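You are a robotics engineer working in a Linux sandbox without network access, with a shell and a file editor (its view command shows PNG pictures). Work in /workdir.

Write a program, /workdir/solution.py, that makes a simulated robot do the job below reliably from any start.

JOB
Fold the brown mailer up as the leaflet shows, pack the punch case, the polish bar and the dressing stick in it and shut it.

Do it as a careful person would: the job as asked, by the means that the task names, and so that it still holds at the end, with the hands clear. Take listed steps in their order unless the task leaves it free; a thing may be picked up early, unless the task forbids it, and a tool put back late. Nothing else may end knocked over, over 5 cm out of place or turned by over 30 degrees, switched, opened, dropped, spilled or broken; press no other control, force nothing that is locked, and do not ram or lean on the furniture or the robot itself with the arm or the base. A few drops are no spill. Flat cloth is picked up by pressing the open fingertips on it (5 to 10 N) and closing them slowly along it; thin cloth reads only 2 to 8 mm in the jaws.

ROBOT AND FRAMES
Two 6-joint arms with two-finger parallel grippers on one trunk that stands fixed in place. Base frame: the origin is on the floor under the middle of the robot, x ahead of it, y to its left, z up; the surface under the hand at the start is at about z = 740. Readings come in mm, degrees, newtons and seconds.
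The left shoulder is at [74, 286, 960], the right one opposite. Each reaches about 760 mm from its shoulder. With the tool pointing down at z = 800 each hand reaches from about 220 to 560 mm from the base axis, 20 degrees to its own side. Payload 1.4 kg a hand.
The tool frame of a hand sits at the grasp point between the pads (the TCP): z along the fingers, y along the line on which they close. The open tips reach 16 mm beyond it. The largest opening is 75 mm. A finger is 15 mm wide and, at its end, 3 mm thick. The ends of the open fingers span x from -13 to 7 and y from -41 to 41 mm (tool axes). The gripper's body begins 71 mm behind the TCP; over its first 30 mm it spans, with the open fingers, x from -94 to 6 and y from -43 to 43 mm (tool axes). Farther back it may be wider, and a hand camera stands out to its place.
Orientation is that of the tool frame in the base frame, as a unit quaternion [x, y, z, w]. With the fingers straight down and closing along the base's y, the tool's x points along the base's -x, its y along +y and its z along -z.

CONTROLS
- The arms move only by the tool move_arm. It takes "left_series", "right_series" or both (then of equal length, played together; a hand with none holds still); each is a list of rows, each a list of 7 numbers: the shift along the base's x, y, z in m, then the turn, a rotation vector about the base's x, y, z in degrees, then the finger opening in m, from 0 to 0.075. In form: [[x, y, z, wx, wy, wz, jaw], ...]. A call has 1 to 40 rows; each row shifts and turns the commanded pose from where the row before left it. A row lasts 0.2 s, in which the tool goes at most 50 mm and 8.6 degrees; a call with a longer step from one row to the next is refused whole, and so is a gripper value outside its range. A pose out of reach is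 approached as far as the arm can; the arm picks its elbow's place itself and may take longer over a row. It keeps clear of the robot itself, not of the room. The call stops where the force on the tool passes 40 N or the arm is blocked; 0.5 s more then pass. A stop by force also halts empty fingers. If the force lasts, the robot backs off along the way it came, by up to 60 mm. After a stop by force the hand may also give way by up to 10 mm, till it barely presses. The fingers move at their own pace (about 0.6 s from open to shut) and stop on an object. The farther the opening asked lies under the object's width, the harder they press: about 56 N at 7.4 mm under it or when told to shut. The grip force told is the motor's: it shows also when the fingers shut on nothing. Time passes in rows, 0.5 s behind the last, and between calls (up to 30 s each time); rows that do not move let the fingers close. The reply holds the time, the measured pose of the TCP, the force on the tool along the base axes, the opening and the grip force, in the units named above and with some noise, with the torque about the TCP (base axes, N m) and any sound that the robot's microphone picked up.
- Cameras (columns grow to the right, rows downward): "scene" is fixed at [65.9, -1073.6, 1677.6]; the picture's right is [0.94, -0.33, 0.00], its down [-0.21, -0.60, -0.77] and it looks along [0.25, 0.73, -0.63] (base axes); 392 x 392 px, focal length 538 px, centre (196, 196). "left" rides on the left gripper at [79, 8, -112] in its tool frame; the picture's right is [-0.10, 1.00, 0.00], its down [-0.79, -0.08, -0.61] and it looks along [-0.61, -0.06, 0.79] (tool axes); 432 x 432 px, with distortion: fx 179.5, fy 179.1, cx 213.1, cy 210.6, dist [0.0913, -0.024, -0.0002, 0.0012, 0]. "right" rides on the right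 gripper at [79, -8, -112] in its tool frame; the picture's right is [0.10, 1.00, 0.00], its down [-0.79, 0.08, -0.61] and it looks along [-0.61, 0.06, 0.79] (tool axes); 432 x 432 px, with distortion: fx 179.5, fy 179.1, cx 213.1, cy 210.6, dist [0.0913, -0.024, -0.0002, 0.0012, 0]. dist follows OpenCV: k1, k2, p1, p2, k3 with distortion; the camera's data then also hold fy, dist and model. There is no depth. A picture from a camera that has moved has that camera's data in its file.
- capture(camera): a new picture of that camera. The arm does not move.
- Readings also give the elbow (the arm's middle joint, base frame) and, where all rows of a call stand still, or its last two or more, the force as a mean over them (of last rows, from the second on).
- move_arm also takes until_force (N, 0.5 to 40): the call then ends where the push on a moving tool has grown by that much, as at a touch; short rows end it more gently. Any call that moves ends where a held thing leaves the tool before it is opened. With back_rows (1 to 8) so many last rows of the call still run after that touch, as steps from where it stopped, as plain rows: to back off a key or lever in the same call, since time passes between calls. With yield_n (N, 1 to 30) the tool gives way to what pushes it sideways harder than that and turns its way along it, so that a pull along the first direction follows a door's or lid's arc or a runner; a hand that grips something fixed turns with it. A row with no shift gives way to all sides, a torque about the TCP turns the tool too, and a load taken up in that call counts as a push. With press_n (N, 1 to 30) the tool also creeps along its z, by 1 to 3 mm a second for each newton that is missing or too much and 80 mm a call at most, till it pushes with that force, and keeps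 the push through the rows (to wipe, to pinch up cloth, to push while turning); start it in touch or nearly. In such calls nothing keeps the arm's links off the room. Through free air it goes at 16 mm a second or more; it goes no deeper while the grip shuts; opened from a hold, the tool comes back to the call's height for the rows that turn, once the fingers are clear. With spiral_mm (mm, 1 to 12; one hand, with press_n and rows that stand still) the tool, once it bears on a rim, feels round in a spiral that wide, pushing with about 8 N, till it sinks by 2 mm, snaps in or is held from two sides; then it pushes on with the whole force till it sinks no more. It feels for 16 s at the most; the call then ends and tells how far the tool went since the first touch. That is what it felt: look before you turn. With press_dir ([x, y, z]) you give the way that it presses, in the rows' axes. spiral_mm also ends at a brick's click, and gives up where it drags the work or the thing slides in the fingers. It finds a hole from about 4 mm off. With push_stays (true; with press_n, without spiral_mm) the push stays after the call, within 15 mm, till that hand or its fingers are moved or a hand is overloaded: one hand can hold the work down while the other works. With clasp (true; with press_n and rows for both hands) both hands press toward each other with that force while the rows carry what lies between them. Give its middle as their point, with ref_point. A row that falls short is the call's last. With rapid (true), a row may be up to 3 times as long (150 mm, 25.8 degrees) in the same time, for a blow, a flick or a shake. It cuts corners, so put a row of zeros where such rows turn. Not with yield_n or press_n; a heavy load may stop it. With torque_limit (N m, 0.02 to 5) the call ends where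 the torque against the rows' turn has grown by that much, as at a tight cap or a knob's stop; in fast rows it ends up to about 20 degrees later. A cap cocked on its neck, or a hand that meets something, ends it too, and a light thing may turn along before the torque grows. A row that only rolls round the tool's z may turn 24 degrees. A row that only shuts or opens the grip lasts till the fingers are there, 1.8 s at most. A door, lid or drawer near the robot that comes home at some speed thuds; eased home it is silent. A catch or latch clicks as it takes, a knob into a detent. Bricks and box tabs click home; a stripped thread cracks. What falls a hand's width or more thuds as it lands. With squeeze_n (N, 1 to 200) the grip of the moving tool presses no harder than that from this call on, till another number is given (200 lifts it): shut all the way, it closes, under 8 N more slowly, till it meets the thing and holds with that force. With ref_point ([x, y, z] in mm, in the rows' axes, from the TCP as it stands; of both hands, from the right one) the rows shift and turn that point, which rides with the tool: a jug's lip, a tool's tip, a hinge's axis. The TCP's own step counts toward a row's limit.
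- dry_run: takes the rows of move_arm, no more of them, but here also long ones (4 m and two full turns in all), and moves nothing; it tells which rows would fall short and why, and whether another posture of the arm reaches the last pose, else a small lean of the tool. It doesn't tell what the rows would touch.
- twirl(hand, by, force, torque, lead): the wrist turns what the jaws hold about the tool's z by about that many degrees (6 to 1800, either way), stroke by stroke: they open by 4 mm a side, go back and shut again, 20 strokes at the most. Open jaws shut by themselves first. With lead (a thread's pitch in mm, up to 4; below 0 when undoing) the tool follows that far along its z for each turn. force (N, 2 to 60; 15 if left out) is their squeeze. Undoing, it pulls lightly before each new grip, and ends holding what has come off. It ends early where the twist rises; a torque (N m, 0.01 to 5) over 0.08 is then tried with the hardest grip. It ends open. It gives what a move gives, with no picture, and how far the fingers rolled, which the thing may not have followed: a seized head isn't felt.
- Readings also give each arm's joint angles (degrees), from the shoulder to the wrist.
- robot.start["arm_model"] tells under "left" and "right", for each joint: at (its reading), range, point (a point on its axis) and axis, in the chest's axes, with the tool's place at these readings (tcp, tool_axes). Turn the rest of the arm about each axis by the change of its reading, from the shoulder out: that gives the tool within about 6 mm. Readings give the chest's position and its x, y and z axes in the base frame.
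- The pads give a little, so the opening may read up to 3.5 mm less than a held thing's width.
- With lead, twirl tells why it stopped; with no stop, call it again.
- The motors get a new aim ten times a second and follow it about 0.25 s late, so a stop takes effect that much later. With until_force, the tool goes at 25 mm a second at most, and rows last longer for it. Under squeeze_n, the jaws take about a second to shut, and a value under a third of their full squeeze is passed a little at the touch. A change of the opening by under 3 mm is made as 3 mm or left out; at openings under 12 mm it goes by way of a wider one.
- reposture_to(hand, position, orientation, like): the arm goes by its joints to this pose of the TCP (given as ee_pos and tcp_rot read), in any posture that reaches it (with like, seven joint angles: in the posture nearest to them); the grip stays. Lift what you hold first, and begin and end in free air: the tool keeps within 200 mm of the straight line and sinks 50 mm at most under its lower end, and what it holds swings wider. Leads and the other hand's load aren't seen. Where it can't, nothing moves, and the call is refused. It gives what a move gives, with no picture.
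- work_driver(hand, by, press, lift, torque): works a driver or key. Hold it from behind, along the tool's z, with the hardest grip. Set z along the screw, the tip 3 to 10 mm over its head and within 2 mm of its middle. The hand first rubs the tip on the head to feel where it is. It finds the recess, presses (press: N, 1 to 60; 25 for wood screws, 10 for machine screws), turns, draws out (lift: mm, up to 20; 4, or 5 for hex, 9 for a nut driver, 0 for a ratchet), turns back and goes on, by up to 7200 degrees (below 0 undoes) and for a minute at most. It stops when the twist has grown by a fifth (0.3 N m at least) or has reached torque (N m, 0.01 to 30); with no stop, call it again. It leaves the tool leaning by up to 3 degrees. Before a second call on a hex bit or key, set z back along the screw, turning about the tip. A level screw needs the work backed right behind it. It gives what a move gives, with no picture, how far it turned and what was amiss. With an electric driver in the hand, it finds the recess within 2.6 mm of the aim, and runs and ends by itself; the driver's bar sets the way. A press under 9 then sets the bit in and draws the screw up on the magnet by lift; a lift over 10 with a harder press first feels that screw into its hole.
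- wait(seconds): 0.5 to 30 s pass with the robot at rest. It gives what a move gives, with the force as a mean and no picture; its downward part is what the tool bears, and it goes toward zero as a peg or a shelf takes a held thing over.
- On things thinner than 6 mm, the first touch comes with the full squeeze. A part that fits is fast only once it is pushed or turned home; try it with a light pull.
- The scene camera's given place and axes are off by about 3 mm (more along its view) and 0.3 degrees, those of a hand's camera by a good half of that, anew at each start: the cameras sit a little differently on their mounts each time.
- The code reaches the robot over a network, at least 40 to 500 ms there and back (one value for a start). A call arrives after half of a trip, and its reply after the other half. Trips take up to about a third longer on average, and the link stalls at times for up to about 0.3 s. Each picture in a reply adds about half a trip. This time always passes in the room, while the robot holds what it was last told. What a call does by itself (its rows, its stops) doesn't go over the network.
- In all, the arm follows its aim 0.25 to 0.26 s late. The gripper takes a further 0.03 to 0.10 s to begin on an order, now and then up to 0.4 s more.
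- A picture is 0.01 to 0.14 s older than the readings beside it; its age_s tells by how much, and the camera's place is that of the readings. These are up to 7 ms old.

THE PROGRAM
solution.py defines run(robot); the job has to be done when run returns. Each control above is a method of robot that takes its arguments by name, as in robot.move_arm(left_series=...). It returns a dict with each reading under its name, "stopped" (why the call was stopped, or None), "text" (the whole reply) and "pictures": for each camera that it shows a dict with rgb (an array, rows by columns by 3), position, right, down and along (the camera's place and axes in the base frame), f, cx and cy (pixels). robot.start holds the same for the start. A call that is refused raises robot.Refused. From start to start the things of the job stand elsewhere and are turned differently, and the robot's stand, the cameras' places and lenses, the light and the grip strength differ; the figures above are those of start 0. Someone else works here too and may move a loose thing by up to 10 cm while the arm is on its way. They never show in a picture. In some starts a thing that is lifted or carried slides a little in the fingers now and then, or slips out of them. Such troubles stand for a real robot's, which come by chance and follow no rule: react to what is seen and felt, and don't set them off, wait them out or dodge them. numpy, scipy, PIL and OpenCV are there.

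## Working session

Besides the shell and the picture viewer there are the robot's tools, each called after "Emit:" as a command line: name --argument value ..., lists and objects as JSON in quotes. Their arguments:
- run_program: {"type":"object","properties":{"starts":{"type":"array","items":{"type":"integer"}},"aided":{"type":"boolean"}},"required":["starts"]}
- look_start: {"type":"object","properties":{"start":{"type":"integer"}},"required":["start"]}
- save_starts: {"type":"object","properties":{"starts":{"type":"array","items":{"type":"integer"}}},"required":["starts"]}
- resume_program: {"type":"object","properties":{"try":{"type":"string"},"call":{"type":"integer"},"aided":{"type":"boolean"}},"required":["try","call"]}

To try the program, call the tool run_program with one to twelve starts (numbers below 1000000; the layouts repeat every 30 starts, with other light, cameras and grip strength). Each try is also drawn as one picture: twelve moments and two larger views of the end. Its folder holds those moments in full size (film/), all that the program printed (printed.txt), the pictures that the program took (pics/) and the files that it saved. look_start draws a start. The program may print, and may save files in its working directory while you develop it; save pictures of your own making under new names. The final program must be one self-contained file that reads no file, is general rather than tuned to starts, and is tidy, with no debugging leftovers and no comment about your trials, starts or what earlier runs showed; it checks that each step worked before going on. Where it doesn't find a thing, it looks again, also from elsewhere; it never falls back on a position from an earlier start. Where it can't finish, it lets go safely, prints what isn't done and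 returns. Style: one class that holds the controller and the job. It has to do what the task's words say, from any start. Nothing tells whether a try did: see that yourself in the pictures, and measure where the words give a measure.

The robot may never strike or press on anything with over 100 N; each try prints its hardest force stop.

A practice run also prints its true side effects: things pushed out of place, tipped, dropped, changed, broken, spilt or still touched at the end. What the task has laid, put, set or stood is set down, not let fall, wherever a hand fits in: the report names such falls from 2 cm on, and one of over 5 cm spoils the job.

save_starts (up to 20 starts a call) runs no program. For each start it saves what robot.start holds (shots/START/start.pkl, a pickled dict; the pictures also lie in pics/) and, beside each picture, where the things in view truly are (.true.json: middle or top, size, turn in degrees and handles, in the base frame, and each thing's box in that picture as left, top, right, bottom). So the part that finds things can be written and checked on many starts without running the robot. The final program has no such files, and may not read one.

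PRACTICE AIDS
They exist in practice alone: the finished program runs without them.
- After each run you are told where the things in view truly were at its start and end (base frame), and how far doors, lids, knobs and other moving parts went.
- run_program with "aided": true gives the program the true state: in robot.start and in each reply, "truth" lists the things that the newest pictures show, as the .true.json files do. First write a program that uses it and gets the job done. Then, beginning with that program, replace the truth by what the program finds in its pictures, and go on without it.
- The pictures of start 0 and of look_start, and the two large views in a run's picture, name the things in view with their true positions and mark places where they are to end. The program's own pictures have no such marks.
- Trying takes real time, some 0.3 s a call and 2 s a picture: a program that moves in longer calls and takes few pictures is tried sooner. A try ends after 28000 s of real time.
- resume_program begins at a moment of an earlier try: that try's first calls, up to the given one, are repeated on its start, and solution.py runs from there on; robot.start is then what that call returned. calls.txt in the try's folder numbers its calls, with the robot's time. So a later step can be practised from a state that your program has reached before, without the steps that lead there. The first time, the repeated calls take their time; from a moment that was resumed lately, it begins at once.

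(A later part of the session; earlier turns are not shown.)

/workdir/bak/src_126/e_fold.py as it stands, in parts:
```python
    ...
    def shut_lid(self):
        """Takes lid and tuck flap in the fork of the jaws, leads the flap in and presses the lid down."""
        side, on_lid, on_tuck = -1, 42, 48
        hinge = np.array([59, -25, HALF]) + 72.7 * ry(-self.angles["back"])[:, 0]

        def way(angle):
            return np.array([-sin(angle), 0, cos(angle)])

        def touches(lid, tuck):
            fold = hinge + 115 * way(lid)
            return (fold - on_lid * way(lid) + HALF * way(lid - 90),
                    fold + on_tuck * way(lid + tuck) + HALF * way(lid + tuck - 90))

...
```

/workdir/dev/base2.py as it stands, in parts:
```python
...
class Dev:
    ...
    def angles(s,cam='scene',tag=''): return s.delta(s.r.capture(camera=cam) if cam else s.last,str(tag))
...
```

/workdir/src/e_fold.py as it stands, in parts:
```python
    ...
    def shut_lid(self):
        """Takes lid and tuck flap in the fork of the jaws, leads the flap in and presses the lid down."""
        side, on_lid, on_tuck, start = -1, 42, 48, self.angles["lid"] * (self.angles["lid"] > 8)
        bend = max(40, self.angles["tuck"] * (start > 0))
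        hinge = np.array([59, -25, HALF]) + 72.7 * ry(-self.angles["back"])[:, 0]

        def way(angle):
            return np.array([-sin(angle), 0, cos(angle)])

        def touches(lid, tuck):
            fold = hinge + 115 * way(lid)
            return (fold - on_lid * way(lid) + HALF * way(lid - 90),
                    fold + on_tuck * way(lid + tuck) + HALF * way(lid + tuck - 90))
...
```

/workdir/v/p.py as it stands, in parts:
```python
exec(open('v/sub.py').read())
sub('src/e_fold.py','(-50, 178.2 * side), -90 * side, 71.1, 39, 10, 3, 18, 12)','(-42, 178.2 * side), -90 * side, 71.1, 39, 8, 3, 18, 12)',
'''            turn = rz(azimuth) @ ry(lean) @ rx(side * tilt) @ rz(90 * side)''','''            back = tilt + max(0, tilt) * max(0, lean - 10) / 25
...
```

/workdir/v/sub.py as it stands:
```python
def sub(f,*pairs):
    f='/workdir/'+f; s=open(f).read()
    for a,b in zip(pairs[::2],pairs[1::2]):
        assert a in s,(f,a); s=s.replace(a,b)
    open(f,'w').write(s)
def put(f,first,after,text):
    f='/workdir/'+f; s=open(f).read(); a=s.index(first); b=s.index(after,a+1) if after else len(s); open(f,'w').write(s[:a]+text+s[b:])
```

```bash
cd /workdir && python3 - <<'E'
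exec(open('/workdir/v/sub.py').read())
sub('src/e_fold.py','''        side, on_lid, on_tuck, start = -1, 42, 48, self.angles["lid"] * (self.angles["lid"] > 8)
        bend = max(40, self.angles["tuck"] * (start > 0))
''','''        side, on_lid, on_tuck = -1, 42, 48
        start, bend = (self.angles["lid"], max(40, self.angles["tuck"])) if self.angles["lid"] > 8 else (0, 40)
''','''leads the flap in and presses the lid down."""''','''leads the flap in and presses the lid down.

        A lid that has sprung back is taken where it stands; one that is nearly shut is only pressed.
        """''')
E
cat src/*.py > solution.py; awk 'length>120{print FILENAME": "FNR}' solution.py; python3 -c "import solution"; grep -n -i -E "truth|open\(|pickle|debug|TODO|start [0-9]|trial" solution.py; cat src/b_pics.py
```

```text
508:        trials = np.r_[angles[name], -16 * (name[0] in ("front ear", "back ear", "wing")):112:4]
509:        scores = [agreement(views, place, {**angles, name: angle}, moved) for angle in trials]
510:        angles = {**angles, name: trials[np.argmax(scores - 0.2 * np.minimum(abs(trials - trials[0]), 30))]}
646:            trials = {yaw0 + turn: scores(centres, yaw0 + turn, depths) for turn in turns}
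647:            best = max((score.max(), (*centres[score.argmax(), :2], yaw)) for yaw, score in trials.items())
# ------------------------------------------------------------------------------------ the pictures

# A picture with the camera's true place and axes (columns: right, down, along) and maps made from it.
View = namedtuple("View", "picture eye axes card table evidence warmth slope")
# Edges of the mailer that a view should show: points, their image normals, panels, and which have no card behind.
Edges = namedtuple("Edges", "points normals panels open")


def tints(rgb):
    """Red over green, green over blue, and the brightness of each pixel."""
    red, green, blue = np.moveaxis(cv2.GaussianBlur(rgb.astype(np.float32), (0, 0), 0.6), 2, 0)
    total = red + green + blue + 20
    return (red - green) / total, (green - blue) / total, total


def make_view(picture, eye, axes):
    rgb = picture["rgb"].astype(np.float32)
    warm, yellow, total = tints(rgb)
    card = (warm > 0.005) & (warm < 0.17) & (yellow > 0.04) & (yellow < 0.2) & (warm + 0.5 * yellow > 0.055)
    table = (warm < 0.005) & (yellow - warm > 0.04) & (yellow > -0.025) & (yellow < 0.11) & (total > 100)
    evidence = cv2.pyrDown(np.float32(card) - (table | ~card & (total > 250)))
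    light = np.log(cv2.GaussianBlur(rgb, (0, 0), 0.8) + 15)
    dx, dy = (cv2.Sobel(light, -1, *order, scale=1 / 8) for order in ((1, 0), (0, 1)))
    slope = np.dstack([(dx * dx).mean(2), (dx * dy).mean(2), (dy * dy).mean(2)])
    return View(picture, eye, axes, np.float32(card), np.float32(table), evidence,
                rgb @ np.float32([1, -0.5, -0.5]), slope)


def paint(view, colour):
    """The pixels of a colour.  Grey ones count only beyond the hand's own grey fingers."""
    warm, yellow, total = tints(view.picture["rgb"])
    grey = (abs(warm) < 0.05) & (yellow > -0.08) & (yellow - warm < 0.02) & (total > 120) & (total < 460)
    grey[int(view.picture["cy"]) - 32:] = False
    return np.float32({"red": (warm > 0.2) & (yellow < 0.08), "blue": (yellow < -0.12) & (warm < -0.04),
                       "yellow": (yellow > 0.15) & (yellow - warm > 0.13), "grey": grey}[colour])


def project(view, points):
    """Pixels of points; those behind the camera or far to its side land outside the picture."""
    picture, local = view.picture, (points - view.eye) @ view.axes
    x, y = np.moveaxis(local[..., :2] / np.maximum(local[..., 2:], 1), -1, 0)
    k1, k2, p1, p2, _ = picture.get("dist", np.zeros(5))
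    r2 = np.minimum(x * x + y * y, 3.2)
    gain = 1 + k1 * r2 + k2 * r2 * r2 + 2 * np.clip(p1 * y + p2 * x, -0.1, 0.1)
    return np.stack([picture["f"] * (x * gain + p2 * r2) + picture["cx"],
                     picture.get("fy", picture["f"]) * (y * gain + p1 * r2) + picture["cy"]], -1)


def sample(image, pixels):
    """The image at an array (rows, columns, 2) of pixels; zero outside it."""
    return cv2.remap(image, np.clip(pixels, -9, 9999).astype(np.float32), None, cv2.INTER_LINEAR)


def visible_edges(view, frames, chosen=slice(None)):
    """Those of the chosen samples of the panels' rims that should show as an edge in this view."""
    panels, faces = RIM_PANEL[chosen], frames.turns[..., 2]
    points = placed(frames, panels, RIM[chosen])
    outward = placed(frames, panels, RIM[chosen] + RIM_OUT[chosen]) - points
    face, ray = faces[panels], points - view.eye
    along = np.cross(face, outward)
    across = unit(np.cross(ray, along))
    across *= np.sign((across * outward).sum(1))[:, None]
    gap = across * (2 * norm(ray) / view.picture["f"])[:, None]
    inside, depth = first_hit(view.eye, points - gap, frames)
    outside, beyond = first_hit(view.eye, points + gap, frames)
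    steps = (abs((faces[outside] * face).sum(1)) < 0.8) | ((beyond - np.minimum(depth, 9)) * norm(ray) > 20)
    points = points + HALF * face * np.sign((across * face).sum(1))[:, None]
    pixels = project(view, points)
    seen = (inside == panels) & (outside != panels) & ((outside < 0) | steps) & (beyond > 0.97)
    seen &= (pixels > 3).all(1) & (pixels < np.array(view.card.shape[::-1]) - 4).all(1)
    tangent, out = project(view, points + along) - pixels, project(view, points + across) - pixels
    normals = unit(tangent[:, ::-1] * (1, -1))
    normals *= np.sign((normals * out).sum(1))[:, None]
    seen &= norm(tangent) * norm(ray) / view.picture["f"] > 0.3
    return Edges(points[seen], normals[seen], panels[seen], outside[seen] < 0)


def profile(view, edges, offsets):
    """Pixels across each edge, and how steeply the picture changes there in that direction."""
    pixels = project(view, edges.points)[:, None] + offsets[:, None] * edges.normals[:, None]
    nx, ny = edges.normals.T
    weights = np.stack([nx * nx, 2 * nx * ny, ny * ny], 1)[:, None]
    return pixels, np.sqrt(np.maximum((sample(view.slope, pixels) * weights).sum(2), 0))


def find_edges(view, edges, reach):
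    """Where the picture has each edge, within reach pixels, and the weight that finding deserves."""
    offsets = np.arange(-reach - 4, reach + 4.1, 0.5)
    pixels, slope = profile(view, edges, offsets)
    card, table = (np.cumsum(sample(image, pixels), 1) for image in (view.card, view.table))
    at, rows = np.arange(8, len(offsets) - 8), np.arange(len(pixels))
    card_in, card_out = (card[:, at - 2] - card[:, at - 8]) / 6, (card[:, at + 7] - card[:, at + 1]) / 6
    table_out = (table[:, at + 7] - table[:, at + 1]) / 6
    farther = 0.2 * abs(offsets[at]) / reach

    # Card against the table: the middle of the change in colour.
    score = card_in * table_out * edges.open[:, None] - farther
    sharp, best = score.max(1) > 0.5, at[score.argmax(1)]
    run = sample(view.warmth, pixels)[rows[:, None], best[:, None] + np.arange(-8, 9)]
    first, last = run[:, :3].mean(1, keepdims=True), run[:, -3:].mean(1, keepdims=True)
    by_colour = offsets[best] - 4.25 + 0.5 * np.clip((run - last) / (first - last + 1e-3), -0.2, 1.2).sum(1)

    # Card against anything else: the steepest change.
    peaks = (slope[:, at] >= slope[:, at - 1]) & (slope[:, at] >= slope[:, at + 1])
    score = np.minimum(slope[:, at] / 0.08, 1) * peaks * card_in * np.maximum(card_out, edges.open[:, None])
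    score -= 2 * farther
    offset = np.where(sharp, by_colour, offsets[at[score.argmax(1)]])
    weight = np.where(sharp, 1.0, 0.4 * (score.max(1) > 0.25))
    return project(view, edges.points) + offset[:, None] * edges.normals, weight


def edge_system(view, frames, nudged, reach, sharp_only=False):
    """Equations that pull the model onto a view: one column for each nudged state, six for the camera."""
    edges = visible_edges(view, frames)
    if not len(edges.points):
        return np.zeros((0, len(nudged) + 6)), np.zeros(0), np.zeros(0)
    found, weight = find_edges(view, edges, reach)
    points, pixels = edges.points, project(view, edges.points)
    pull = np.stack([((project(view, points + d) - pixels) * edges.normals).sum(1) for d in EYE], 1)
    local = np.einsum("nji,nj->ni", frames.turns[edges.panels], points - frames.shifts[edges.panels])
    columns = [((placed(other, edges.panels, local) - points) * pull).sum(1) for other in nudged]
    rows = np.column_stack(columns + [-pull, -np.radians(np.cross(points - view.eye, pull))])
    used = weight > (0.9 if sharp_only else 0)
    return rows[used], ((found - pixels) * edges.normals).sum(1)[used], weight[used]


def robust_step(rows, misses, weight, scale, doubt, strayed):
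    """Least squares that outliers do not sway, held by doubt to where it was before it strayed."""
    step = np.zeros(rows.shape[1])
    for width in scale * np.array([4, 2, 1, 1, 1]):
        trust = (weight / 0.7) ** 2 / (1 + ((misses - rows @ step) / width) ** 2) ** 2
        information = rows.T @ (rows * trust[:, None]) + np.diag(doubt ** -2.0)
        step = np.linalg.solve(information, rows.T @ (trust * misses) - strayed / doubt ** 2)
    return step, information


def fit_camera(view, place):
    """The view with its camera moved to where it saw the flat blank from, and how well that is known."""
    doubt, strayed = np.array([30.0] * 3 + [8.0] * 3), np.zeros(6)
    for reach in (16, 12, 8, 5, 3, 3):
        rows, misses, weight = edge_system(view, panel_frames(place, FLAT), [], reach, True)
        step, information = robust_step(rows, misses, weight, max(1, reach / 4), doubt, strayed)
        view = view._replace(eye=view.eye + step[:3], axes=rot(step[3:]) @ view.axes)
        strayed += step
    return view, information, np.sum(abs(misses) < 1)


def fit_mailer(views, place, angles, doubts, reaches=(10, 6, 4, 3)):
    """The place and crease angles near those given that fit the views best."""
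    size = 3 + len(CREASES)
    doubt = np.r_[10, 10, 3, [doubts[name] for name in CREASES], np.tile([0.8] * 3 + [0.15] * 3, len(views))]
    strayed = np.zeros(len(doubt))
    for reach in reaches:
        nudged = [panel_frames(place + nudge, angles) for nudge in EYE]
        nudged += [panel_frames(place, {**angles, name: angles[name] + 1}) for name in CREASES]
        systems = [edge_system(view, panel_frames(place, angles), nudged, reach) for view in views]
        rows = np.hstack([np.vstack([system[0][:, :size] for system in systems]),
                          block_diag(*[system[0][:, size:] for system in systems])])
        misses, weight = (np.concatenate([system[i] for system in systems]) for i in (1, 2))
        step = robust_step(rows, misses, weight, max(1, reach / 4), doubt, strayed)[0]
        strayed += step
        place, angles = place + step[:3], {name: angles[name] + turn for name, turn in zip(CREASES, step[3:])}
        views = [view._replace(eye=view.eye + moved[:3], axes=rot(moved[3:]) @ view.axes)
                 for view, moved in zip(views, step[size:].reshape(-1, 6))]
    return place, angles


def agreement(views, place, angles, chosen=slice(None)):
    """How well the mailer explains the views: it should cover card alone, and its chosen rims should show."""
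    frames, score = panel_frames(place, angles), 0.0
    corners = placed(frames, CORNER_PANEL, CORNERS)
    for view in views:
        cover, pixels = np.zeros_like(view.evidence), np.int32(np.clip(8 * project(view, corners), -9e4, 9e4))
        for outline in np.split(pixels, np.flatnonzero(np.diff(CORNER_PANEL)) + 1):
            cv2.fillPoly(cover, [outline], 1, shift=4)
        score += 0.1 * np.vdot(cover, view.evidence)
        edges = visible_edges(view, frames, chosen)
        if len(edges.points):
            score += np.clip(profile(view, edges, np.arange(-2, 3))[1].max(1) / 0.04 - 1.25, -1, 1).sum()
    return score


def scan_creases(views, place, angles, names):
    """Swings these creases in turn to where they agree best with the views, if those tell."""
    for name in names:
        moved = np.isin(RIM_PANEL, [NUMBER[panel] for panel in PANELS if name in lineage(panel)])
        trials = np.r_[angles[name], -16 * (name[0] in ("front ear", "back ear", "wing")):112:4]
        scores = [agreement(views, place, {**angles, name: angle}, moved) for angle in trials]
        angles = {**angles, name: trials[np.argmax(scores - 0.2 * np.minimum(abs(trials - trials[0]), 30))]}
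    return angles


def track_mailer(views, place, angles, unsure, fixed):
    """How well the mailer agrees with the views, its place and its crease angles, all found from a guess."""
    starts = place, search_place(views[:2], place, angles, 120, 40)[0]
    place = max((search_place(views, start, angles, 40, 16) for start in starts), key=lambda found: found[1])[0]
    angles = scan_creases(views, place, angles, unsure)
    doubts = {name: 0.3 if name in fixed else 6 if name in unsure else 2 for name in CREASES}
    place, angles = fit_mailer(views, place, angles, doubts)
    return agreement(views, place, angles), place, angles


def outline_found(views, place, angles):
    """The share of the mailer's outline that the views show where it should be."""
    found = []
    for view in views:
        edges = visible_edges(view, panel_frames(place, angles))
        if len(edges.points):
            pixels, weight = find_edges(view, edges, 4)
            found += list(((norm(pixels - project(view, edges.points)) < 1.5) & (weight > 0))[edges.open])
    return sum(found) / (len(found) + 20)


def search_place(views, place, angles, reach, swing):
    """The place within reach and swing where the outline best parts card from table, and its score."""
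    frames, probes = panel_frames(place, angles), []
    turn, origin = mailer_frame(place)
    for view in views:
        if reach > 100:
            points = np.vstack([placed(frames, RIM_PANEL, RIM + depth * RIM_OUT)[::3] for depth in (-18, 18)])
        else:
            edges = visible_edges(view, frames)
            rim, ray = edges.points[edges.open][::2], edges.points[edges.open][::2] - view.eye
            out = edges.normals[edges.open][::2] @ view.axes[:, :2].T * norm(ray)[:, None] / view.picture["f"]
            points = np.vstack([rim + depth * out for depth in (-9, -3, 3, 9)])
        if len(points):
            sign = np.where(first_hit(view.eye, points, frames)[0] >= 0, 1.0, -1.0)
            probes.append((view, view.card - view.table, (points - origin) @ turn, sign))
    best, step = (0.0, tuple(place)), reach / 7
    for count in (7, 3, 3):
        x0, y0, yaw0 = best[1]
        grid = np.arange(-count, count + 1)
        shifts = np.array([(x0 + step * i, y0 + step * j, TABLE) for i in grid for j in grid])
        for yaw in yaw0 + grid * step * swing / reach:
            scores = sum(sample(image, project(view, shifts[:, None] + points @ rz(yaw).T)) @ sign
                         for view, image, points, sign in probes) + np.zeros(len(shifts))
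            best = max(best, (scores.max(), (*shifts[scores.argmax(), :2], yaw)))
        step /= 3
    return np.array(best[1]), best[0] / max(1, sum(len(probe[3]) for probe in probes))


def fit_arms(sightings, errors, place):
    """The arms' errors and the blank's place that explain best from where the cameras saw the blank.

    A sighting holds the shot, its view as fit_camera moved it, how well that is known, and the place
    that the blank was taken to have.  Also returns how far off each sighting stays, in standard errors.
    """
    size, whitening = len(ARM_ERROR), []
    for shot, view, information, _ in sightings:
        points, axes = arm_chain(shot.side, shot.q)[:2]
        play = 0.1 * np.hstack([np.radians(np.cross(axes, view.eye - points)), axes])
        scatter = np.linalg.inv(information) + play.T @ play + np.diag([0.3] * 3 + [0.03] * 3) ** 2
        whitening.append(np.linalg.inv(np.linalg.cholesky(scatter)))

    def unpack(values):
        return {1: values[:size], -1: values[size:2 * size]}, values[2 * size:]

    def misses(values):
        errors, place = unpack(values)
        for (shot, view, _, taken), white in zip(sightings, whitening):
            eye, axes = true_camera(shot, errors[shot.side])
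            turn = rz(taken[2] - place[2])
            eye = turn @ (eye - mailer_frame(place)[1]) + mailer_frame(taken)[1]
            yield white @ np.r_[eye - view.eye, rot_vector(turn @ axes @ view.axes.T)]

    values = np.r_[errors[1], errors[-1], place]
    for width in (100, 20, 6):
        trust = [1 / np.hypot(1, (norm(miss) / width) ** 2) for miss in misses(values)]
        values = least_squares(lambda v: np.r_[np.ravel([t * miss for t, miss in zip(trust, misses(v))]),
                                               v[:2 * size] / np.tile(ARM_ERROR, 2)], values, max_nfev=2).x
    return *unpack(values), norm(np.array(list(misses(values))))


def on_map(outlines, margin=0):
    """The cells of the floor map within margin of these polygons."""
    mask = np.zeros(CELLS.shape[:2], np.uint8)
    for outline in outlines:
        corners = [np.round((outline[:, 1::-1] - CELLS[0, 0, 1::-1]) / CELL).astype(np.int32)]
        cv2.polylines(cv2.fillPoly(mask, corners, 1), corners, True, 1, 1 + int(2 * margin / CELL))
    return mask > 0


def footprint(place, names=tuple(PANELS)):
    """The outlines of flat panels on the table."""
    return [PANELS[name].outline @ rz(place[2])[:2, :2].T + place[:2] for name in names]


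def pack_outline(size, place):
    corners = np.array([(1, 1), (-1, 1), (-1, -1), (1, -1)]) * size[:2] / 2
    return corners @ rz(place[2])[:2, :2].T + place[:2]


def map_floor(views, place):
    """Where the table top is free of all but the flat blank and the packs."""
    bare = sum(sample(view.table, project(view, CELLS)) > 0.6 for view in views) >= 2
    bare = cv2.morphologyEx(np.uint8(bare), cv2.MORPH_OPEN, np.ones((3, 3))) > 0
    floor = np.uint8(bare | on_map(footprint(place)))
    floor = cv2.morphologyEx(floor, cv2.MORPH_CLOSE, cv2.getStructuringElement(cv2.MORPH_ELLIPSE, (19, 19)))
    floor[:np.argmax(bare.sum(1) * CELL > 200)] = 0
    return floor > 0


def find_pack(view, floor, colour, size):
    """How well the view shows a pack of this colour and size lying on the floor map, and its x, y and turn."""
    height, (rim, normals) = size[2], rim_samples(pack_outline(size, ZERO), 8)
    colour = paint(view, colour)
    ground = np.maximum(view.table, cv2.morphologyEx(view.card * (1 - colour), cv2.MORPH_OPEN, np.ones((7, 7))))
    marked = sample(colour, project(view, CELLS + height * UP)) * floor
    count, _, sizes, middles = cv2.connectedComponentsWithStats(cv2.dilate(np.uint8(marked > 0.5), None, iterations=3))

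    def scores(centres, yaw, depths):
        points, out = centres[:, None] + (rim * (1, 1, 0)) @ rz(yaw).T, normals @ rz(yaw).T
        points[..., 2] += height * (((view.eye - points) * out).sum(2) < 0)
        return sum(sample(ground, project(view, points + depth * out))
                   - sample(ground, project(view, points - depth * out)) for depth in depths).mean(1) / len(depths)

    found = [(0.0, (0, 0, 0))]
    for blob in 1 + np.argsort(-sizes[1:, cv2.CC_STAT_AREA])[:3]:
        best = (-1, (*(CELLS[0, 0, :2] + CELL * middles[blob, ::-1]), 0))
        for step, steps, turns, depths in ((6, 7, range(0, 180, 6), (8,)), (2, 3, range(-6, 7, 2), (2, 5)),
                                           (0.7, 2, (-1.4, -0.7, 0, 0.7, 1.4), (1, 2.5, 4))):
            x0, y0, yaw0 = best[1]
            grid = step * np.arange(-steps, steps + 1)
            centres = np.array([(x0 + dx, y0 + dy, TABLE) for dx in grid for dy in grid])
            trials = {yaw0 + turn: scores(centres, yaw0 + turn, depths) for turn in turns}
            best = max((score.max(), (*centres[score.argmax(), :2], yaw)) for yaw, score in trials.items())
        x, y, yaw = best[1]
        top = np.mgrid[-0.48:0.48:21j, -0.45:0.45:7j, 1:2].T[0] * size @ rz(yaw).T + (x, y, TABLE)
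        painted = sample(colour, project(view, top)).mean()
        if painted > 0.1:
            unlabelled = 0.15 * (painted > 0.85)
            found.append((scores(np.array([(x, y, TABLE)]), yaw, (5,))[0] - unlabelled, best[1]))
    return max(found)
```

```bash
cd /workdir && python3 - <<'E'
exec(open('/workdir/v/sub.py').read())
sub('src/b_pics.py','''        trials = np.r_[angles[name]''','''        swings = np.r_[angles[name]''','for angle in trials]','for angle in swings]','name: trials[np.argmax(scores - 0.2 * np.minimum(abs(trials - trials[0]), 30))]','name: swings[np.argmax(scores - 0.2 * np.minimum(abs(swings - swings[0]), 30))]',
'trials = {yaw0','rated = {yaw0','in trials.items()','in rated.items()')
E
cat src/*.py > solution.py; python3 -c "import solution"; grep -c trial solution.py; cp -r src bak/src_129; md5sum solution.py
```

```text
0
f4cadfddc6685f94f1e8e79016f899f4  solution.py
```

Emit:
run_program --starts '[111,112,110,101,104,107,108,100,105,109]'

```text
start 111: the program ran to its end; ended at 1197 s after 659 calls; force stops 0; side effects: none; picture: runs/129_start111/film.png
truly, at the start (base frame, mm): brown mailer middle [263.0, -93.0, 741.0], turned -73.0 degrees; punch case middle [405.0, 252.0, 748.0], turned -47.0 degrees; brown mailer inside top [267.0, -92.0, 743.0], turned -73.0 degrees; polish bar middle [245.0, -363.0, 748.0], turned 89.0 degrees; dressing stick middle [537.0, -259.0, 748.0], turned -29.0 degrees; brown mailer left back ear middle [317.0, 51.0, 741.0], turned to 0.0 degrees (shut 90.0, open 0.0); brown mailer right inner wall middle [327.0, -297.0, 741.0], turned to 0.0 degrees (shut 90.0, open 0.0); brown mailer left outer wall middle [223.0, 36.0, 741.0], turned to -0.0 degrees (shut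 90.0, open 0.0); brown mailer right wall top middle [315.0, -260.0, 741.0], turned to 0.0 degrees (shut 90.0, open 0.0); brown mailer left wall top middle [211.0, 74.0, 741.0], turned to 0.0 degrees (shut 90.0, open 0.0); brown mailer right outer wall middle [304.0, -222.0, 741.0], turned to -0.0 degrees (shut 90.0, open 0.0); brown mailer left inner wall middle [199.0, 112.0, 741.0], turned to 0.0 degrees (shut 90.0, open 0.0); brown mailer back wall middle [355.0, -64.0, 741.0], turned to -0.0 degrees (shut 90.0, open 0.0); brown mailer right front ear middle [210.0, -237.0, 741.0], turned to -0.0 degrees (shut 90.0, open 0.0); brown mailer left lid wing middle [410.0, 73.0, 741.0], turned to 0.0 degrees (shut 90.0, open 0.0); brown mailer left front ear middle [137.0, -5.0, 741.0], turned to -0.0 degrees (shut 90.0, open 0.0)
truly, at the end (base frame, mm): brown mailer right wall top middle [385.0, -103.0, 815.0], turned to 89.6 degrees (shut 90.0, open 0.0); brown mailer left wall top middle [390.0, 88.0, 815.0], turned to 89.8 degrees (shut 90.0, open 0.0); brown mailer right outer wall middle [385.0, -106.0, 778.0], turned to 89.6 degrees (shut 90.0, open 0.0); brown mailer right lid wing middle [386.0, -95.0, 785.0], turned to 89.3 degrees (shut 90.0, open 0.0); brown mailer right inner wall middle [385.0, -99.0, 779.0], turned to 89.8 degrees (shut 90.0, open 0.0); brown mailer left outer wall middle [390.0, 91.0, 778.0], turned to 89.6 degrees (shut 90.0, open 0.0); brown mailer left lid wing middle [391.0, 79.0, 785.0], turned to 91.1 degrees (shut 90.0, open 0.0); brown mailer left inner wall middle [390.0, 84.0, 779.0], turned to 89.6 degrees (shut 90.0, open 0.0); brown mailer lid middle [388.0, -8.0, 812.0], turned to 91.3 degrees (shut 90.0, open 0.0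); brown mailer front wall middle [328.0, -6.0, 778.0], turned to 89.3 degrees (shut 90.0, open 0.0); brown mailer tuck flap middle [331.0, -6.0, 777.0], turned to 88.4 degrees (shut 90.0, open 0.0); brown mailer back wall middle [446.0, -9.0, 778.0], turned to 91.0 degrees (shut 90.0, open 0.0); leaflet middle [730.0, 13.0, 873.0], turned -89.0 degrees; scrap tray middle [345.0, -570.0, 755.0], turned -88.0 degrees
truly, parts that move: brown mailer left back ear turns from 90 (shut) to 0 (open) degrees: 0 at the start, -36.4 to 165 on the way, 89.5 at the end; brown mailer right inner wall turns from 90 (shut) to 0 (open) degrees: 0 at the start, 0 to 102.3 on the way, 89.8 at the end; brown mailer left outer wall turns from 90 (shut) to 0 (open) degrees: -0 at the start, -0.1 to 90.3 on the way, 89.6 at the end; brown mailer right wall top turns from 90 (shut) to 0 (open) degrees: 0 at the start, -1.3 to 90.6 on the way, 89.6 at the end; brown mailer left wall top turns from 90 (shut) to 0 (open) degrees: 0 at the start, -1.2 to 91.7 on the way, 89.8 at the end; brown mailer right outer wall turns from 90 (shut) to 0 (open) degrees: -0 at the start, -0.1 to 90.3 on the way, 89.6 at the end; brown mailer left inner wall turns from 90 (shut) to 0 (open) degrees: 0 at the start, -0.1 to 110.5 on the way, 89.6 at the end; brown mailer back wall turns from 90 (shut) to 0 (open) degrees: -0 at the start, -0.1 to 148.8 on the way, 91 at the end
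The mailer is folded up, packed and shut.

start 112: the program ran to its end; ended at 1140 s after 604 calls; force stops 0; side effects: none; picture: runs/129_start112/film.png
truly, at the start (base frame, mm): brown mailer middle [303.0, -13.0, 741.0], turned -121.0 degrees; punch case middle [572.0, 206.0, 748.0], turned -35.0 degrees; brown mailer inside top [306.0, -15.0, 743.0], turned -121.0 degrees; polish bar middle [372.0, -398.0, 748.0], turned -50.0 degrees; dressing stick middle [599.0, -302.0, 748.0], turned -78.0 degrees; brown mailer left outer wall middle [372.0, 103.0, 741.0], turned to -0.0 degrees (shut 90.0, open 0.0); brown mailer left front ear middle [284.0, 139.0, 741.0], turned to -0.0 degrees (shut 90.0, open 0.0); brown mailer left wall top middle [392.0, 137.0, 741.0], turned to 0.0 degrees (shut 90.0, open 0.0); brown mailer front wall middle [221.0, 36.0, 741.0], turned to 0.0 degrees (shut 90.0, open 0.0); brown mailer left back ear middle [446.0, 43.0, 741.0], turned to 0.0 degrees (shut 90.0, open 0.0); brown mailer left inner wall middle [412.0, 171.0, 741.0], turned to 0.0 degrees (shut 90.0, open 0.0); brown mailer back wall middle [385.0, -62.0, 741.0], turned to -0.0 degrees (shut 90.0, open 0.0); brown mailer right back ear middle [322.0, -166.0, 741.0], turned to 0.0 degrees (shut 90.0, open 0.0); brown mailer right lid wing middle [407.0, -208.0, 741.0], turned to 0.0 degrees (shut 90.0, open 0.0); brown mailer right inner wall middle [194.0, -197.0, 741.0], turned to 0.0 degrees (shut 90.0, open 0.0); brown mailer right wall top middle [214.0, -163.0, 741.0], turned to 0.0 degrees (shut 90.0, open 0.0)
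truly, at the end (base frame, mm): brown mailer left wall top middle [389.0, 101.0, 815.0], turned to 89.1 degrees (shut 90.0, open 0.0); brown mailer right wall top middle [380.0, -89.0, 815.0], turned to 89.7 degrees (shut 90.0, open 0.0); brown mailer left outer wall middle [389.0, 105.0, 778.0], turned to 89.6 degrees (shut 90.0, open 0.0); brown mailer left lid wing middle [390.0, 94.0, 785.0], turned to 89.2 degrees (shut 90.0, open 0.0); brown mailer left inner wall middle [389.0, 98.0, 779.0], turned to 90.3 degrees (shut 90.0, open 0.0); brown mailer right outer wall middle [380.0, -92.0, 778.0], turned to 89.6 degrees (shut 90.0, open 0.0); brown mailer right lid wing middle [382.0, -80.0, 785.0], turned to 91.9 degrees (shut 90.0, open 0.0); brown mailer right inner wall middle [380.0, -85.0, 779.0], turned to 89.8 degrees (shut 90.0, open 0.0); brown mailer lid middle [385.0, 6.0, 812.0], turned to 91.3 degrees (shut 90.0, open 0.0); brown mailer front wall middle [325.0, 9.0, 778.0], turned to 89.3 degrees (shut 90.0, open 0.0); brown mailer tuck flap middle [328.0, 9.0, 777.0], turned to 88.4 degrees (shut 90.0, open 0.0); brown mailer back wall middle [443.0, 4.0, 778.0], turned to 91.0 degrees (shut 90.0, open 0.0); scrap tray middle [395.0, -570.0, 755.0], turned -88.0 degrees
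truly, parts that move: brown mailer left outer wall turns from 90 (shut) to 0 (open) degrees: -0 at the start, -0.1 to 90.3 on the way, 89.6 at the end; brown mailer left front ear turns from 90 (shut) to 0 (open) degrees: -0 at the start, -21.6 to 165.3 on the way, 89.5 at the end; brown mailer left wall top turns from 90 (shut) to 0 (open) degrees: 0 at the start, -1.4 to 90.7 on the way, 89.1 at the end; brown mailer front wall turns from 90 (shut) to 0 (open) degrees: 0 at the start, 0 to 147.3 on the way, 89.3 at the end; brown mailer left back ear turns from 90 (shut) to 0 (open) degrees: 0 at the start, -26.8 to 164.2 on the way, 89.5 at the end; brown mailer left inner wall turns from 90 (shut) to 0 (open) degrees: 0 at the start, 0 to 109.9 on the way, 90.3 at the end; brown mailer back wall turns from 90 (shut) to 0 (open) degrees: -0 at the start, -0.1 to 148.8 on the way, 91 at the end; brown mailer right back ear turns from 90 (shut) to 0 (open) degrees: 0 at the start, -36.4 to 165.7 on the way, 89.5 at the end
The mailer is folded up, packed and shut.

start 110: the program ran to its end; ended at 1397 s after 655 calls; force stops 0; side effects: none; picture: runs/129_start110/film.png
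truly, at the start (base frame, mm): brown mailer middle [243.0, -102.0, 741.0], turned -86.0 degrees; punch case middle [418.0, 185.0, 748.0], turned -93.0 degrees; brown mailer inside top [247.0, -102.0, 743.0], turned -86.0 degrees; polish bar middle [504.0, -273.0, 748.0], turned -170.0 degrees; dressing stick middle [560.0, -359.0, 748.0], turned -176.0 degrees; brown mailer left outer wall middle [235.0, 32.0, 741.0], turned to -0.0 degrees (shut 90.0, open 0.0); brown mailer left back ear middle [330.0, 25.0, 741.0], turned to 0.0 degrees (shut 90.0, open 0.0); brown mailer left wall top middle [232.0, 72.0, 741.0], turned to 0.0 degrees (shut 90.0, open 0.0); scrap tray middle [345.0, -620.0, 755.0], turned -88.0 degrees; brown mailer left inner wall middle [230.0, 111.0, 741.0], turned to 0.0 degrees (shut 90.0, open 0.0); brown mailer back wall middle [339.0, -96.0, 741.0], turned to -0.0 degrees (shut 90.0, open 0.0); brown mailer left front ear middle [142.0, 13.0, 741.0], turned to -0.0 degrees (shut 90.0, open 0.0); brown mailer left lid wing middle [425.0, 23.0, 741.0], turned to 0.0 degrees (shut 90.0, open 0.0); brown mailer front wall middle [148.0, -108.0, 741.0], turned to -0.0 degrees (shut 90.0, open 0.0); new grindstone middle [365.0, -810.0, 821.0], turned -90.0 degrees; brown mailer lid middle [432.0, -91.0, 741.0], turned to -0.0 degrees (shut 90.0, open 0.0)
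truly, at the end (base frame, mm): brown mailer left wall top middle [395.0, 100.0, 815.0], turned to 88.8 degrees (shut 90.0, open 0.0); brown mailer right wall top middle [396.0, -90.0, 815.0], turned to 88.8 degrees (shut 90.0, open 0.0); brown mailer left outer wall middle [395.0, 103.0, 778.0], turned to 89.6 degrees (shut 90.0, open 0.0); brown mailer left lid wing middle [397.0, 92.0, 785.0], turned to 89.6 degrees (shut 90.0, open 0.0); brown mailer left inner wall middle [395.0, 96.0, 779.0], turned to 90.7 degrees (shut 90.0, open 0.0); brown mailer right outer wall middle [396.0, -94.0, 778.0], turned to 89.6 degrees (shut 90.0, open 0.0); brown mailer right lid wing middle [398.0, -82.0, 785.0], turned to 89.6 degrees (shut 90.0, open 0.0); brown mailer right inner wall middle [396.0, -86.0, 779.0], turned to 90.7 degrees (shut 90.0, open 0.0); brown mailer lid middle [396.0, 5.0, 812.0], turned to 91.5 degrees (shut 90.0, open 0.0); brown mailer front wall middle [336.0, 5.0, 778.0], turned to 89.3 degrees (shut 90.0, open 0.0); brown mailer tuck flap middle [339.0, 5.0, 777.0], turned to 88.2 degrees (shut 90.0, open 0.0); brown mailer back wall middle [454.0, 5.0, 778.0], turned to 90.8 degrees (shut 90.0, open 0.0); leaflet middle [746.0, -54.0, 873.0], turned -90.0 degrees
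truly, parts that move: brown mailer left outer wall turns from 90 (shut) to 0 (open) degrees: -0 at the start, -0.1 to 90.3 on the way, 89.6 at the end; brown mailer left back ear turns from 90 (shut) to 0 (open) degrees: 0 at the start, -35.9 to 164 on the way, 89.5 at the end; brown mailer left wall top turns from 90 (shut) to 0 (open) degrees: 0 at the start, -1.5 to 90.8 on the way, 88.8 at the end; brown mailer left inner wall turns from 90 (shut) to 0 (open) degrees: 0 at the start, 0 to 110.4 on the way, 90.7 at the end; brown mailer back wall turns from 90 (shut) to 0 (open) degrees: -0 at the start, -0.1 to 148.2 on the way, 90.8 at the end; brown mailer left front ear turns from 90 (shut) to 0 (open) degrees: -0 at the start, -9.7 to 167.2 on the way, 89.5 at the end; brown mailer left lid wing turns from 90 (shut) to 0 (open) degrees: 0 at the start, -25.1 to 169.2 on the way, 89.6 at the end; brown mailer front wall turns from 90 (shut) to 0 (open) degrees: -0 at the start, -0 to 147.4 on the way, 89.3 at the end
The mailer is folded up, packed and shut.

start 101: the program ran to its end; ended at 1182 s after 640 calls; force stops 0; side effects: none; picture: runs/129_start101/film.png
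truly, at the start (base frame, mm): brown mailer middle [298.0, 42.0, 741.0], turned -111.0 degrees; punch case middle [414.0, 377.0, 748.0], turned -5.0 degrees; brown mailer inside top [302.0, 40.0, 743.0], turned -111.0 degrees; polish bar middle [336.0, -337.0, 748.0], turned 12.0 degrees; dressing stick middle [482.0, -302.0, 748.0], turned -128.0 degrees; brown mailer left outer wall middle [346.0, 168.0, 741.0], turned to -0.0 degrees (shut 90.0, open 0.0); brown mailer back wall middle [388.0, 7.0, 741.0], turned to -0.0 degrees (shut 90.0, open 0.0); brown mailer front wall middle [209.0, 76.0, 741.0], turned to -0.0 degrees (shut 90.0, open 0.0); brown mailer left back ear middle [430.0, 121.0, 741.0], turned to 0.0 degrees (shut 90.0, open 0.0); brown mailer left front ear middle [254.0, 189.0, 741.0], turned to -0.0 degrees (shut 90.0, open 0.0); brown mailer left wall top middle [361.0, 205.0, 741.0], turned to 0.0 degrees (shut 90.0, open 0.0); brown mailer left inner wall middle [375.0, 241.0, 741.0], turned to 0.0 degrees (shut 90.0, open 0.0); brown mailer right back ear middle [343.0, -106.0, 741.0], turned to 0.0 degrees (shut 90.0, open 0.0); brown mailer right wall top middle [236.0, -122.0, 741.0], turned to 0.0 degrees (shut 90.0, open 0.0); brown mailer right inner wall middle [222.0, -158.0, 741.0], turned to 0.0 degrees (shut 90.0, open 0.0); brown mailer right outer wall middle [250.0, -85.0, 741.0], turned to -0.0 degrees (shut 90.0, open 0.0)
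truly, at the end (base frame, mm): brown mailer left wall top middle [390.0, 104.0, 815.0], turned to 90.0 degrees (shut 90.0, open 0.0); brown mailer right wall top middle [382.0, -87.0, 815.0], turned to 89.0 degrees (shut 90.0, open 0.0); brown mailer left outer wall middle [390.0, 107.0, 778.0], turned to 89.6 degrees (shut 90.0, open 0.0); brown mailer left lid wing middle [391.0, 96.0, 785.0], turned to 89.2 degrees (shut 90.0, open 0.0); brown mailer left inner wall middle [390.0, 100.0, 779.0], turned to 89.4 degrees (shut 90.0, open 0.0); brown mailer right outer wall middle [382.0, -90.0, 778.0], turned to 89.6 degrees (shut 90.0, open 0.0); brown mailer right lid wing middle [384.0, -79.0, 785.0], turned to 89.7 degrees (shut 90.0, open 0.0); brown mailer right inner wall middle [383.0, -83.0, 779.0], turned to 90.4 degrees (shut 90.0, open 0.0); brown mailer lid middle [387.0, 8.0, 812.0], turned to 91.3 degrees (shut 90.0, open 0.0); brown mailer front wall middle [327.0, 11.0, 778.0], turned to 89.3 degrees (shut 90.0, open 0.0); brown mailer tuck flap middle [330.0, 11.0, 777.0], turned to 88.4 degrees (shut 90.0, open 0.0); brown mailer back wall middle [445.0, 6.0, 778.0], turned to 91.0 degrees (shut 90.0, open 0.0); scrap tray middle [345.0, -520.0, 755.0], turned -88.0 degrees; leaflet middle [737.0, 43.0, 873.0], turned -91.0 degrees
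truly, parts that move: brown mailer left outer wall turns from 90 (shut) to 0 (open) degrees: -0 at the start, -0.1 to 90.3 on the way, 89.6 at the end; brown mailer back wall turns from 90 (shut) to 0 (open) degrees: -0 at the start, -0.1 to 148.2 on the way, 91 at the end; brown mailer front wall turns from 90 (shut) to 0 (open) degrees: -0 at the start, -0 to 147.1 on the way, 89.3 at the end; brown mailer left back ear turns from 90 (shut) to 0 (open) degrees: 0 at the start, -10.5 to 165.2 on the way, 89.5 at the end; brown mailer left front ear turns from 90 (shut) to 0 (open) degrees: -0 at the start, -21.3 to 165.4 on the way, 89.5 at the end; brown mailer left wall top turns from 90 (shut) to 0 (open) degrees: 0 at the start, -0.8 to 90.5 on the way, 90 at the end; brown mailer left inner wall turns from 90 (shut) to 0 (open) degrees: 0 at the start, 0 to 107.9 on the way, 89.4 at the end; brown mailer right back ear turns from 90 (shut) to 0 (open) degrees: 0 at the start, -36.2 to 165.3 on the way, 89.5 at the end
The mailer is folded up, packed and shut.

start 104: the program ran to its end; ended at 1205 s after 655 calls; force stops 0; side effects: none; picture: runs/129_start104/film.png
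truly, at the start (base frame, mm): brown mailer middle [306.0, 80.0, 741.0], turned -104.0 degrees; punch case middle [398.0, 389.0, 748.0], turned -90.0 degrees; brown mailer inside top [310.0, 79.0, 743.0], turned -104.0 degrees; polish bar middle [517.0, -153.0, 748.0], turned 9.0 degrees; dressing stick middle [453.0, -345.0, 748.0], turned -27.0 degrees; brown mailer right wall top middle [265.0, -90.0, 741.0], turned to 0.0 degrees (shut 90.0, open 0.0); brown mailer right inner wall middle [255.0, -128.0, 741.0], turned to 0.0 degrees (shut 90.0, open 0.0); brown mailer right back ear middle [369.0, -60.0, 741.0], turned to 0.0 degrees (shut 90.0, open 0.0); brown mailer right outer wall middle [274.0, -51.0, 741.0], turned to -0.0 degrees (shut 90.0, open 0.0); brown mailer left outer wall middle [338.0, 211.0, 741.0], turned to -0.0 degrees (shut 90.0, open 0.0); brown mailer front wall middle [214.0, 103.0, 741.0], turned to -0.0 degrees (shut 90.0, open 0.0); brown mailer left front ear middle [244.0, 221.0, 741.0], turned to -0.0 degrees (shut 90.0, open 0.0); brown mailer right lid wing middle [463.0, -76.0, 741.0], turned to 0.0 degrees (shut 90.0, open 0.0); brown mailer left wall top middle [348.0, 250.0, 741.0], turned to 0.0 degrees (shut 90.0, open 0.0); brown mailer back wall middle [399.0, 57.0, 741.0], turned to -0.0 degrees (shut 90.0, open 0.0); brown mailer right front ear middle [186.0, -15.0, 741.0], turned to -0.0 degrees (shut 90.0, open 0.0)
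truly, at the end (base frame, mm): brown mailer right wall top middle [394.0, -100.0, 815.0], turned to 89.8 degrees (shut 90.0, open 0.0); brown mailer left wall top middle [389.0, 91.0, 815.0], turned to 89.8 degrees (shut 90.0, open 0.0); brown mailer right outer wall middle [394.0, -103.0, 778.0], turned to 89.6 degrees (shut 90.0, open 0.0); brown mailer right lid wing middle [396.0, -92.0, 785.0], turned to 89.4 degrees (shut 90.0, open 0.0); brown mailer right inner wall middle [394.0, -96.0, 779.0], turned to 89.6 degrees (shut 90.0, open 0.0); brown mailer left outer wall middle [389.0, 94.0, 778.0], turned to 89.6 degrees (shut 90.0, open 0.0); brown mailer left lid wing middle [390.0, 83.0, 785.0], turned to 89.2 degrees (shut 90.0, open 0.0); brown mailer left inner wall middle [389.0, 87.0, 779.0], turned to 89.6 degrees (shut 90.0, open 0.0); brown mailer lid middle [392.0, -5.0, 812.0], turned to 91.3 degrees (shut 90.0, open 0.0); brown mailer front wall middle [332.0, -6.0, 778.0], turned to 89.3 degrees (shut 90.0, open 0.0); brown mailer tuck flap middle [335.0, -6.0, 777.0], turned to 88.4 degrees (shut 90.0, open 0.0); brown mailer back wall middle [450.0, -3.0, 778.0], turned to 91.0 degrees (shut 90.0, open 0.0); scrap tray middle [395.0, -470.0, 755.0], turned -88.0 degrees; leaflet middle [782.0, 34.0, 873.0], turned -93.0 degrees
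truly, parts that move: brown mailer right wall top turns from 90 (shut) to 0 (open) degrees: 0 at the start, -0.9 to 91.1 on the way, 89.8 at the end; brown mailer right inner wall turns from 90 (shut) to 0 (open) degrees: 0 at the start, 0 to 108.5 on the way, 89.6 at the end; brown mailer right back ear turns from 90 (shut) to 0 (open) degrees: 0 at the start, -35.9 to 166 on the way, 89.5 at the end; brown mailer right outer wall turns from 90 (shut) to 0 (open) degrees: -0 at the start, -0.1 to 90.3 on the way, 89.6 at the end; brown mailer left outer wall turns from 90 (shut) to 0 (open) degrees: -0 at the start, -0.1 to 90 on the way, 89.6 at the end; brown mailer front wall turns from 90 (shut) to 0 (open) degrees: -0 at the start, -0 to 147.6 on the way, 89.3 at the end; brown mailer left front ear turns from 90 (shut) to 0 (open) degrees: -0 at the start, -22.4 to 166.7 on the way, 89.5 at the end; brown mailer right lid wing turns from 90 (shut) to 0 (open) degrees: 0 at the start, 0 to 169.9 on the way, 89.4 at the end
The mailer is folded up, packed and shut.

start 107: the program ran to its end; ended at 1174 s after 643 calls; force stops 0; side effects: none; picture: runs/129_start107/film.png
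truly, at the start (base frame, mm): brown mailer middle [416.0, 8.0, 741.0], turned -83.0 degrees; punch case middle [541.0, 405.0, 748.0], turned -176.0 degrees; brown mailer inside top [420.0, 9.0, 743.0], turned -83.0 degrees; polish bar middle [422.0, -309.0, 748.0], turned 155.0 degrees; dressing stick middle [629.0, -231.0, 748.0], turned -85.0 degrees; brown mailer left front ear middle [308.0, 117.0, 741.0], turned to -0.0 degrees (shut 90.0, open 0.0); brown mailer front wall middle [322.0, -3.0, 741.0], turned to -0.0 degrees (shut 90.0, open 0.0); new grindstone middle [515.0, -660.0, 821.0], turned -90.0 degrees; scrap tray middle [495.0, -470.0, 755.0], turned -88.0 degrees; brown mailer left outer wall middle [400.0, 142.0, 741.0], turned to -0.0 degrees (shut 90.0, open 0.0); brown mailer left wall top middle [395.0, 182.0, 741.0], turned to 0.0 degrees (shut 90.0, open 0.0); brown mailer left inner wall middle [390.0, 221.0, 741.0], turned to 0.0 degrees (shut 90.0, open 0.0); brown mailer right front ear middle [338.0, -124.0, 741.0], turned to -0.0 degrees (shut 90.0, open 0.0); brown mailer left back ear middle [495.0, 141.0, 741.0], turned to 0.0 degrees (shut 90.0, open 0.0); brown mailer back wall middle [511.0, 20.0, 741.0], turned to -0.0 degrees (shut 90.0, open 0.0); brown mailer right outer wall middle [433.0, -126.0, 741.0], turned to -0.0 degrees (shut 90.0, open 0.0)
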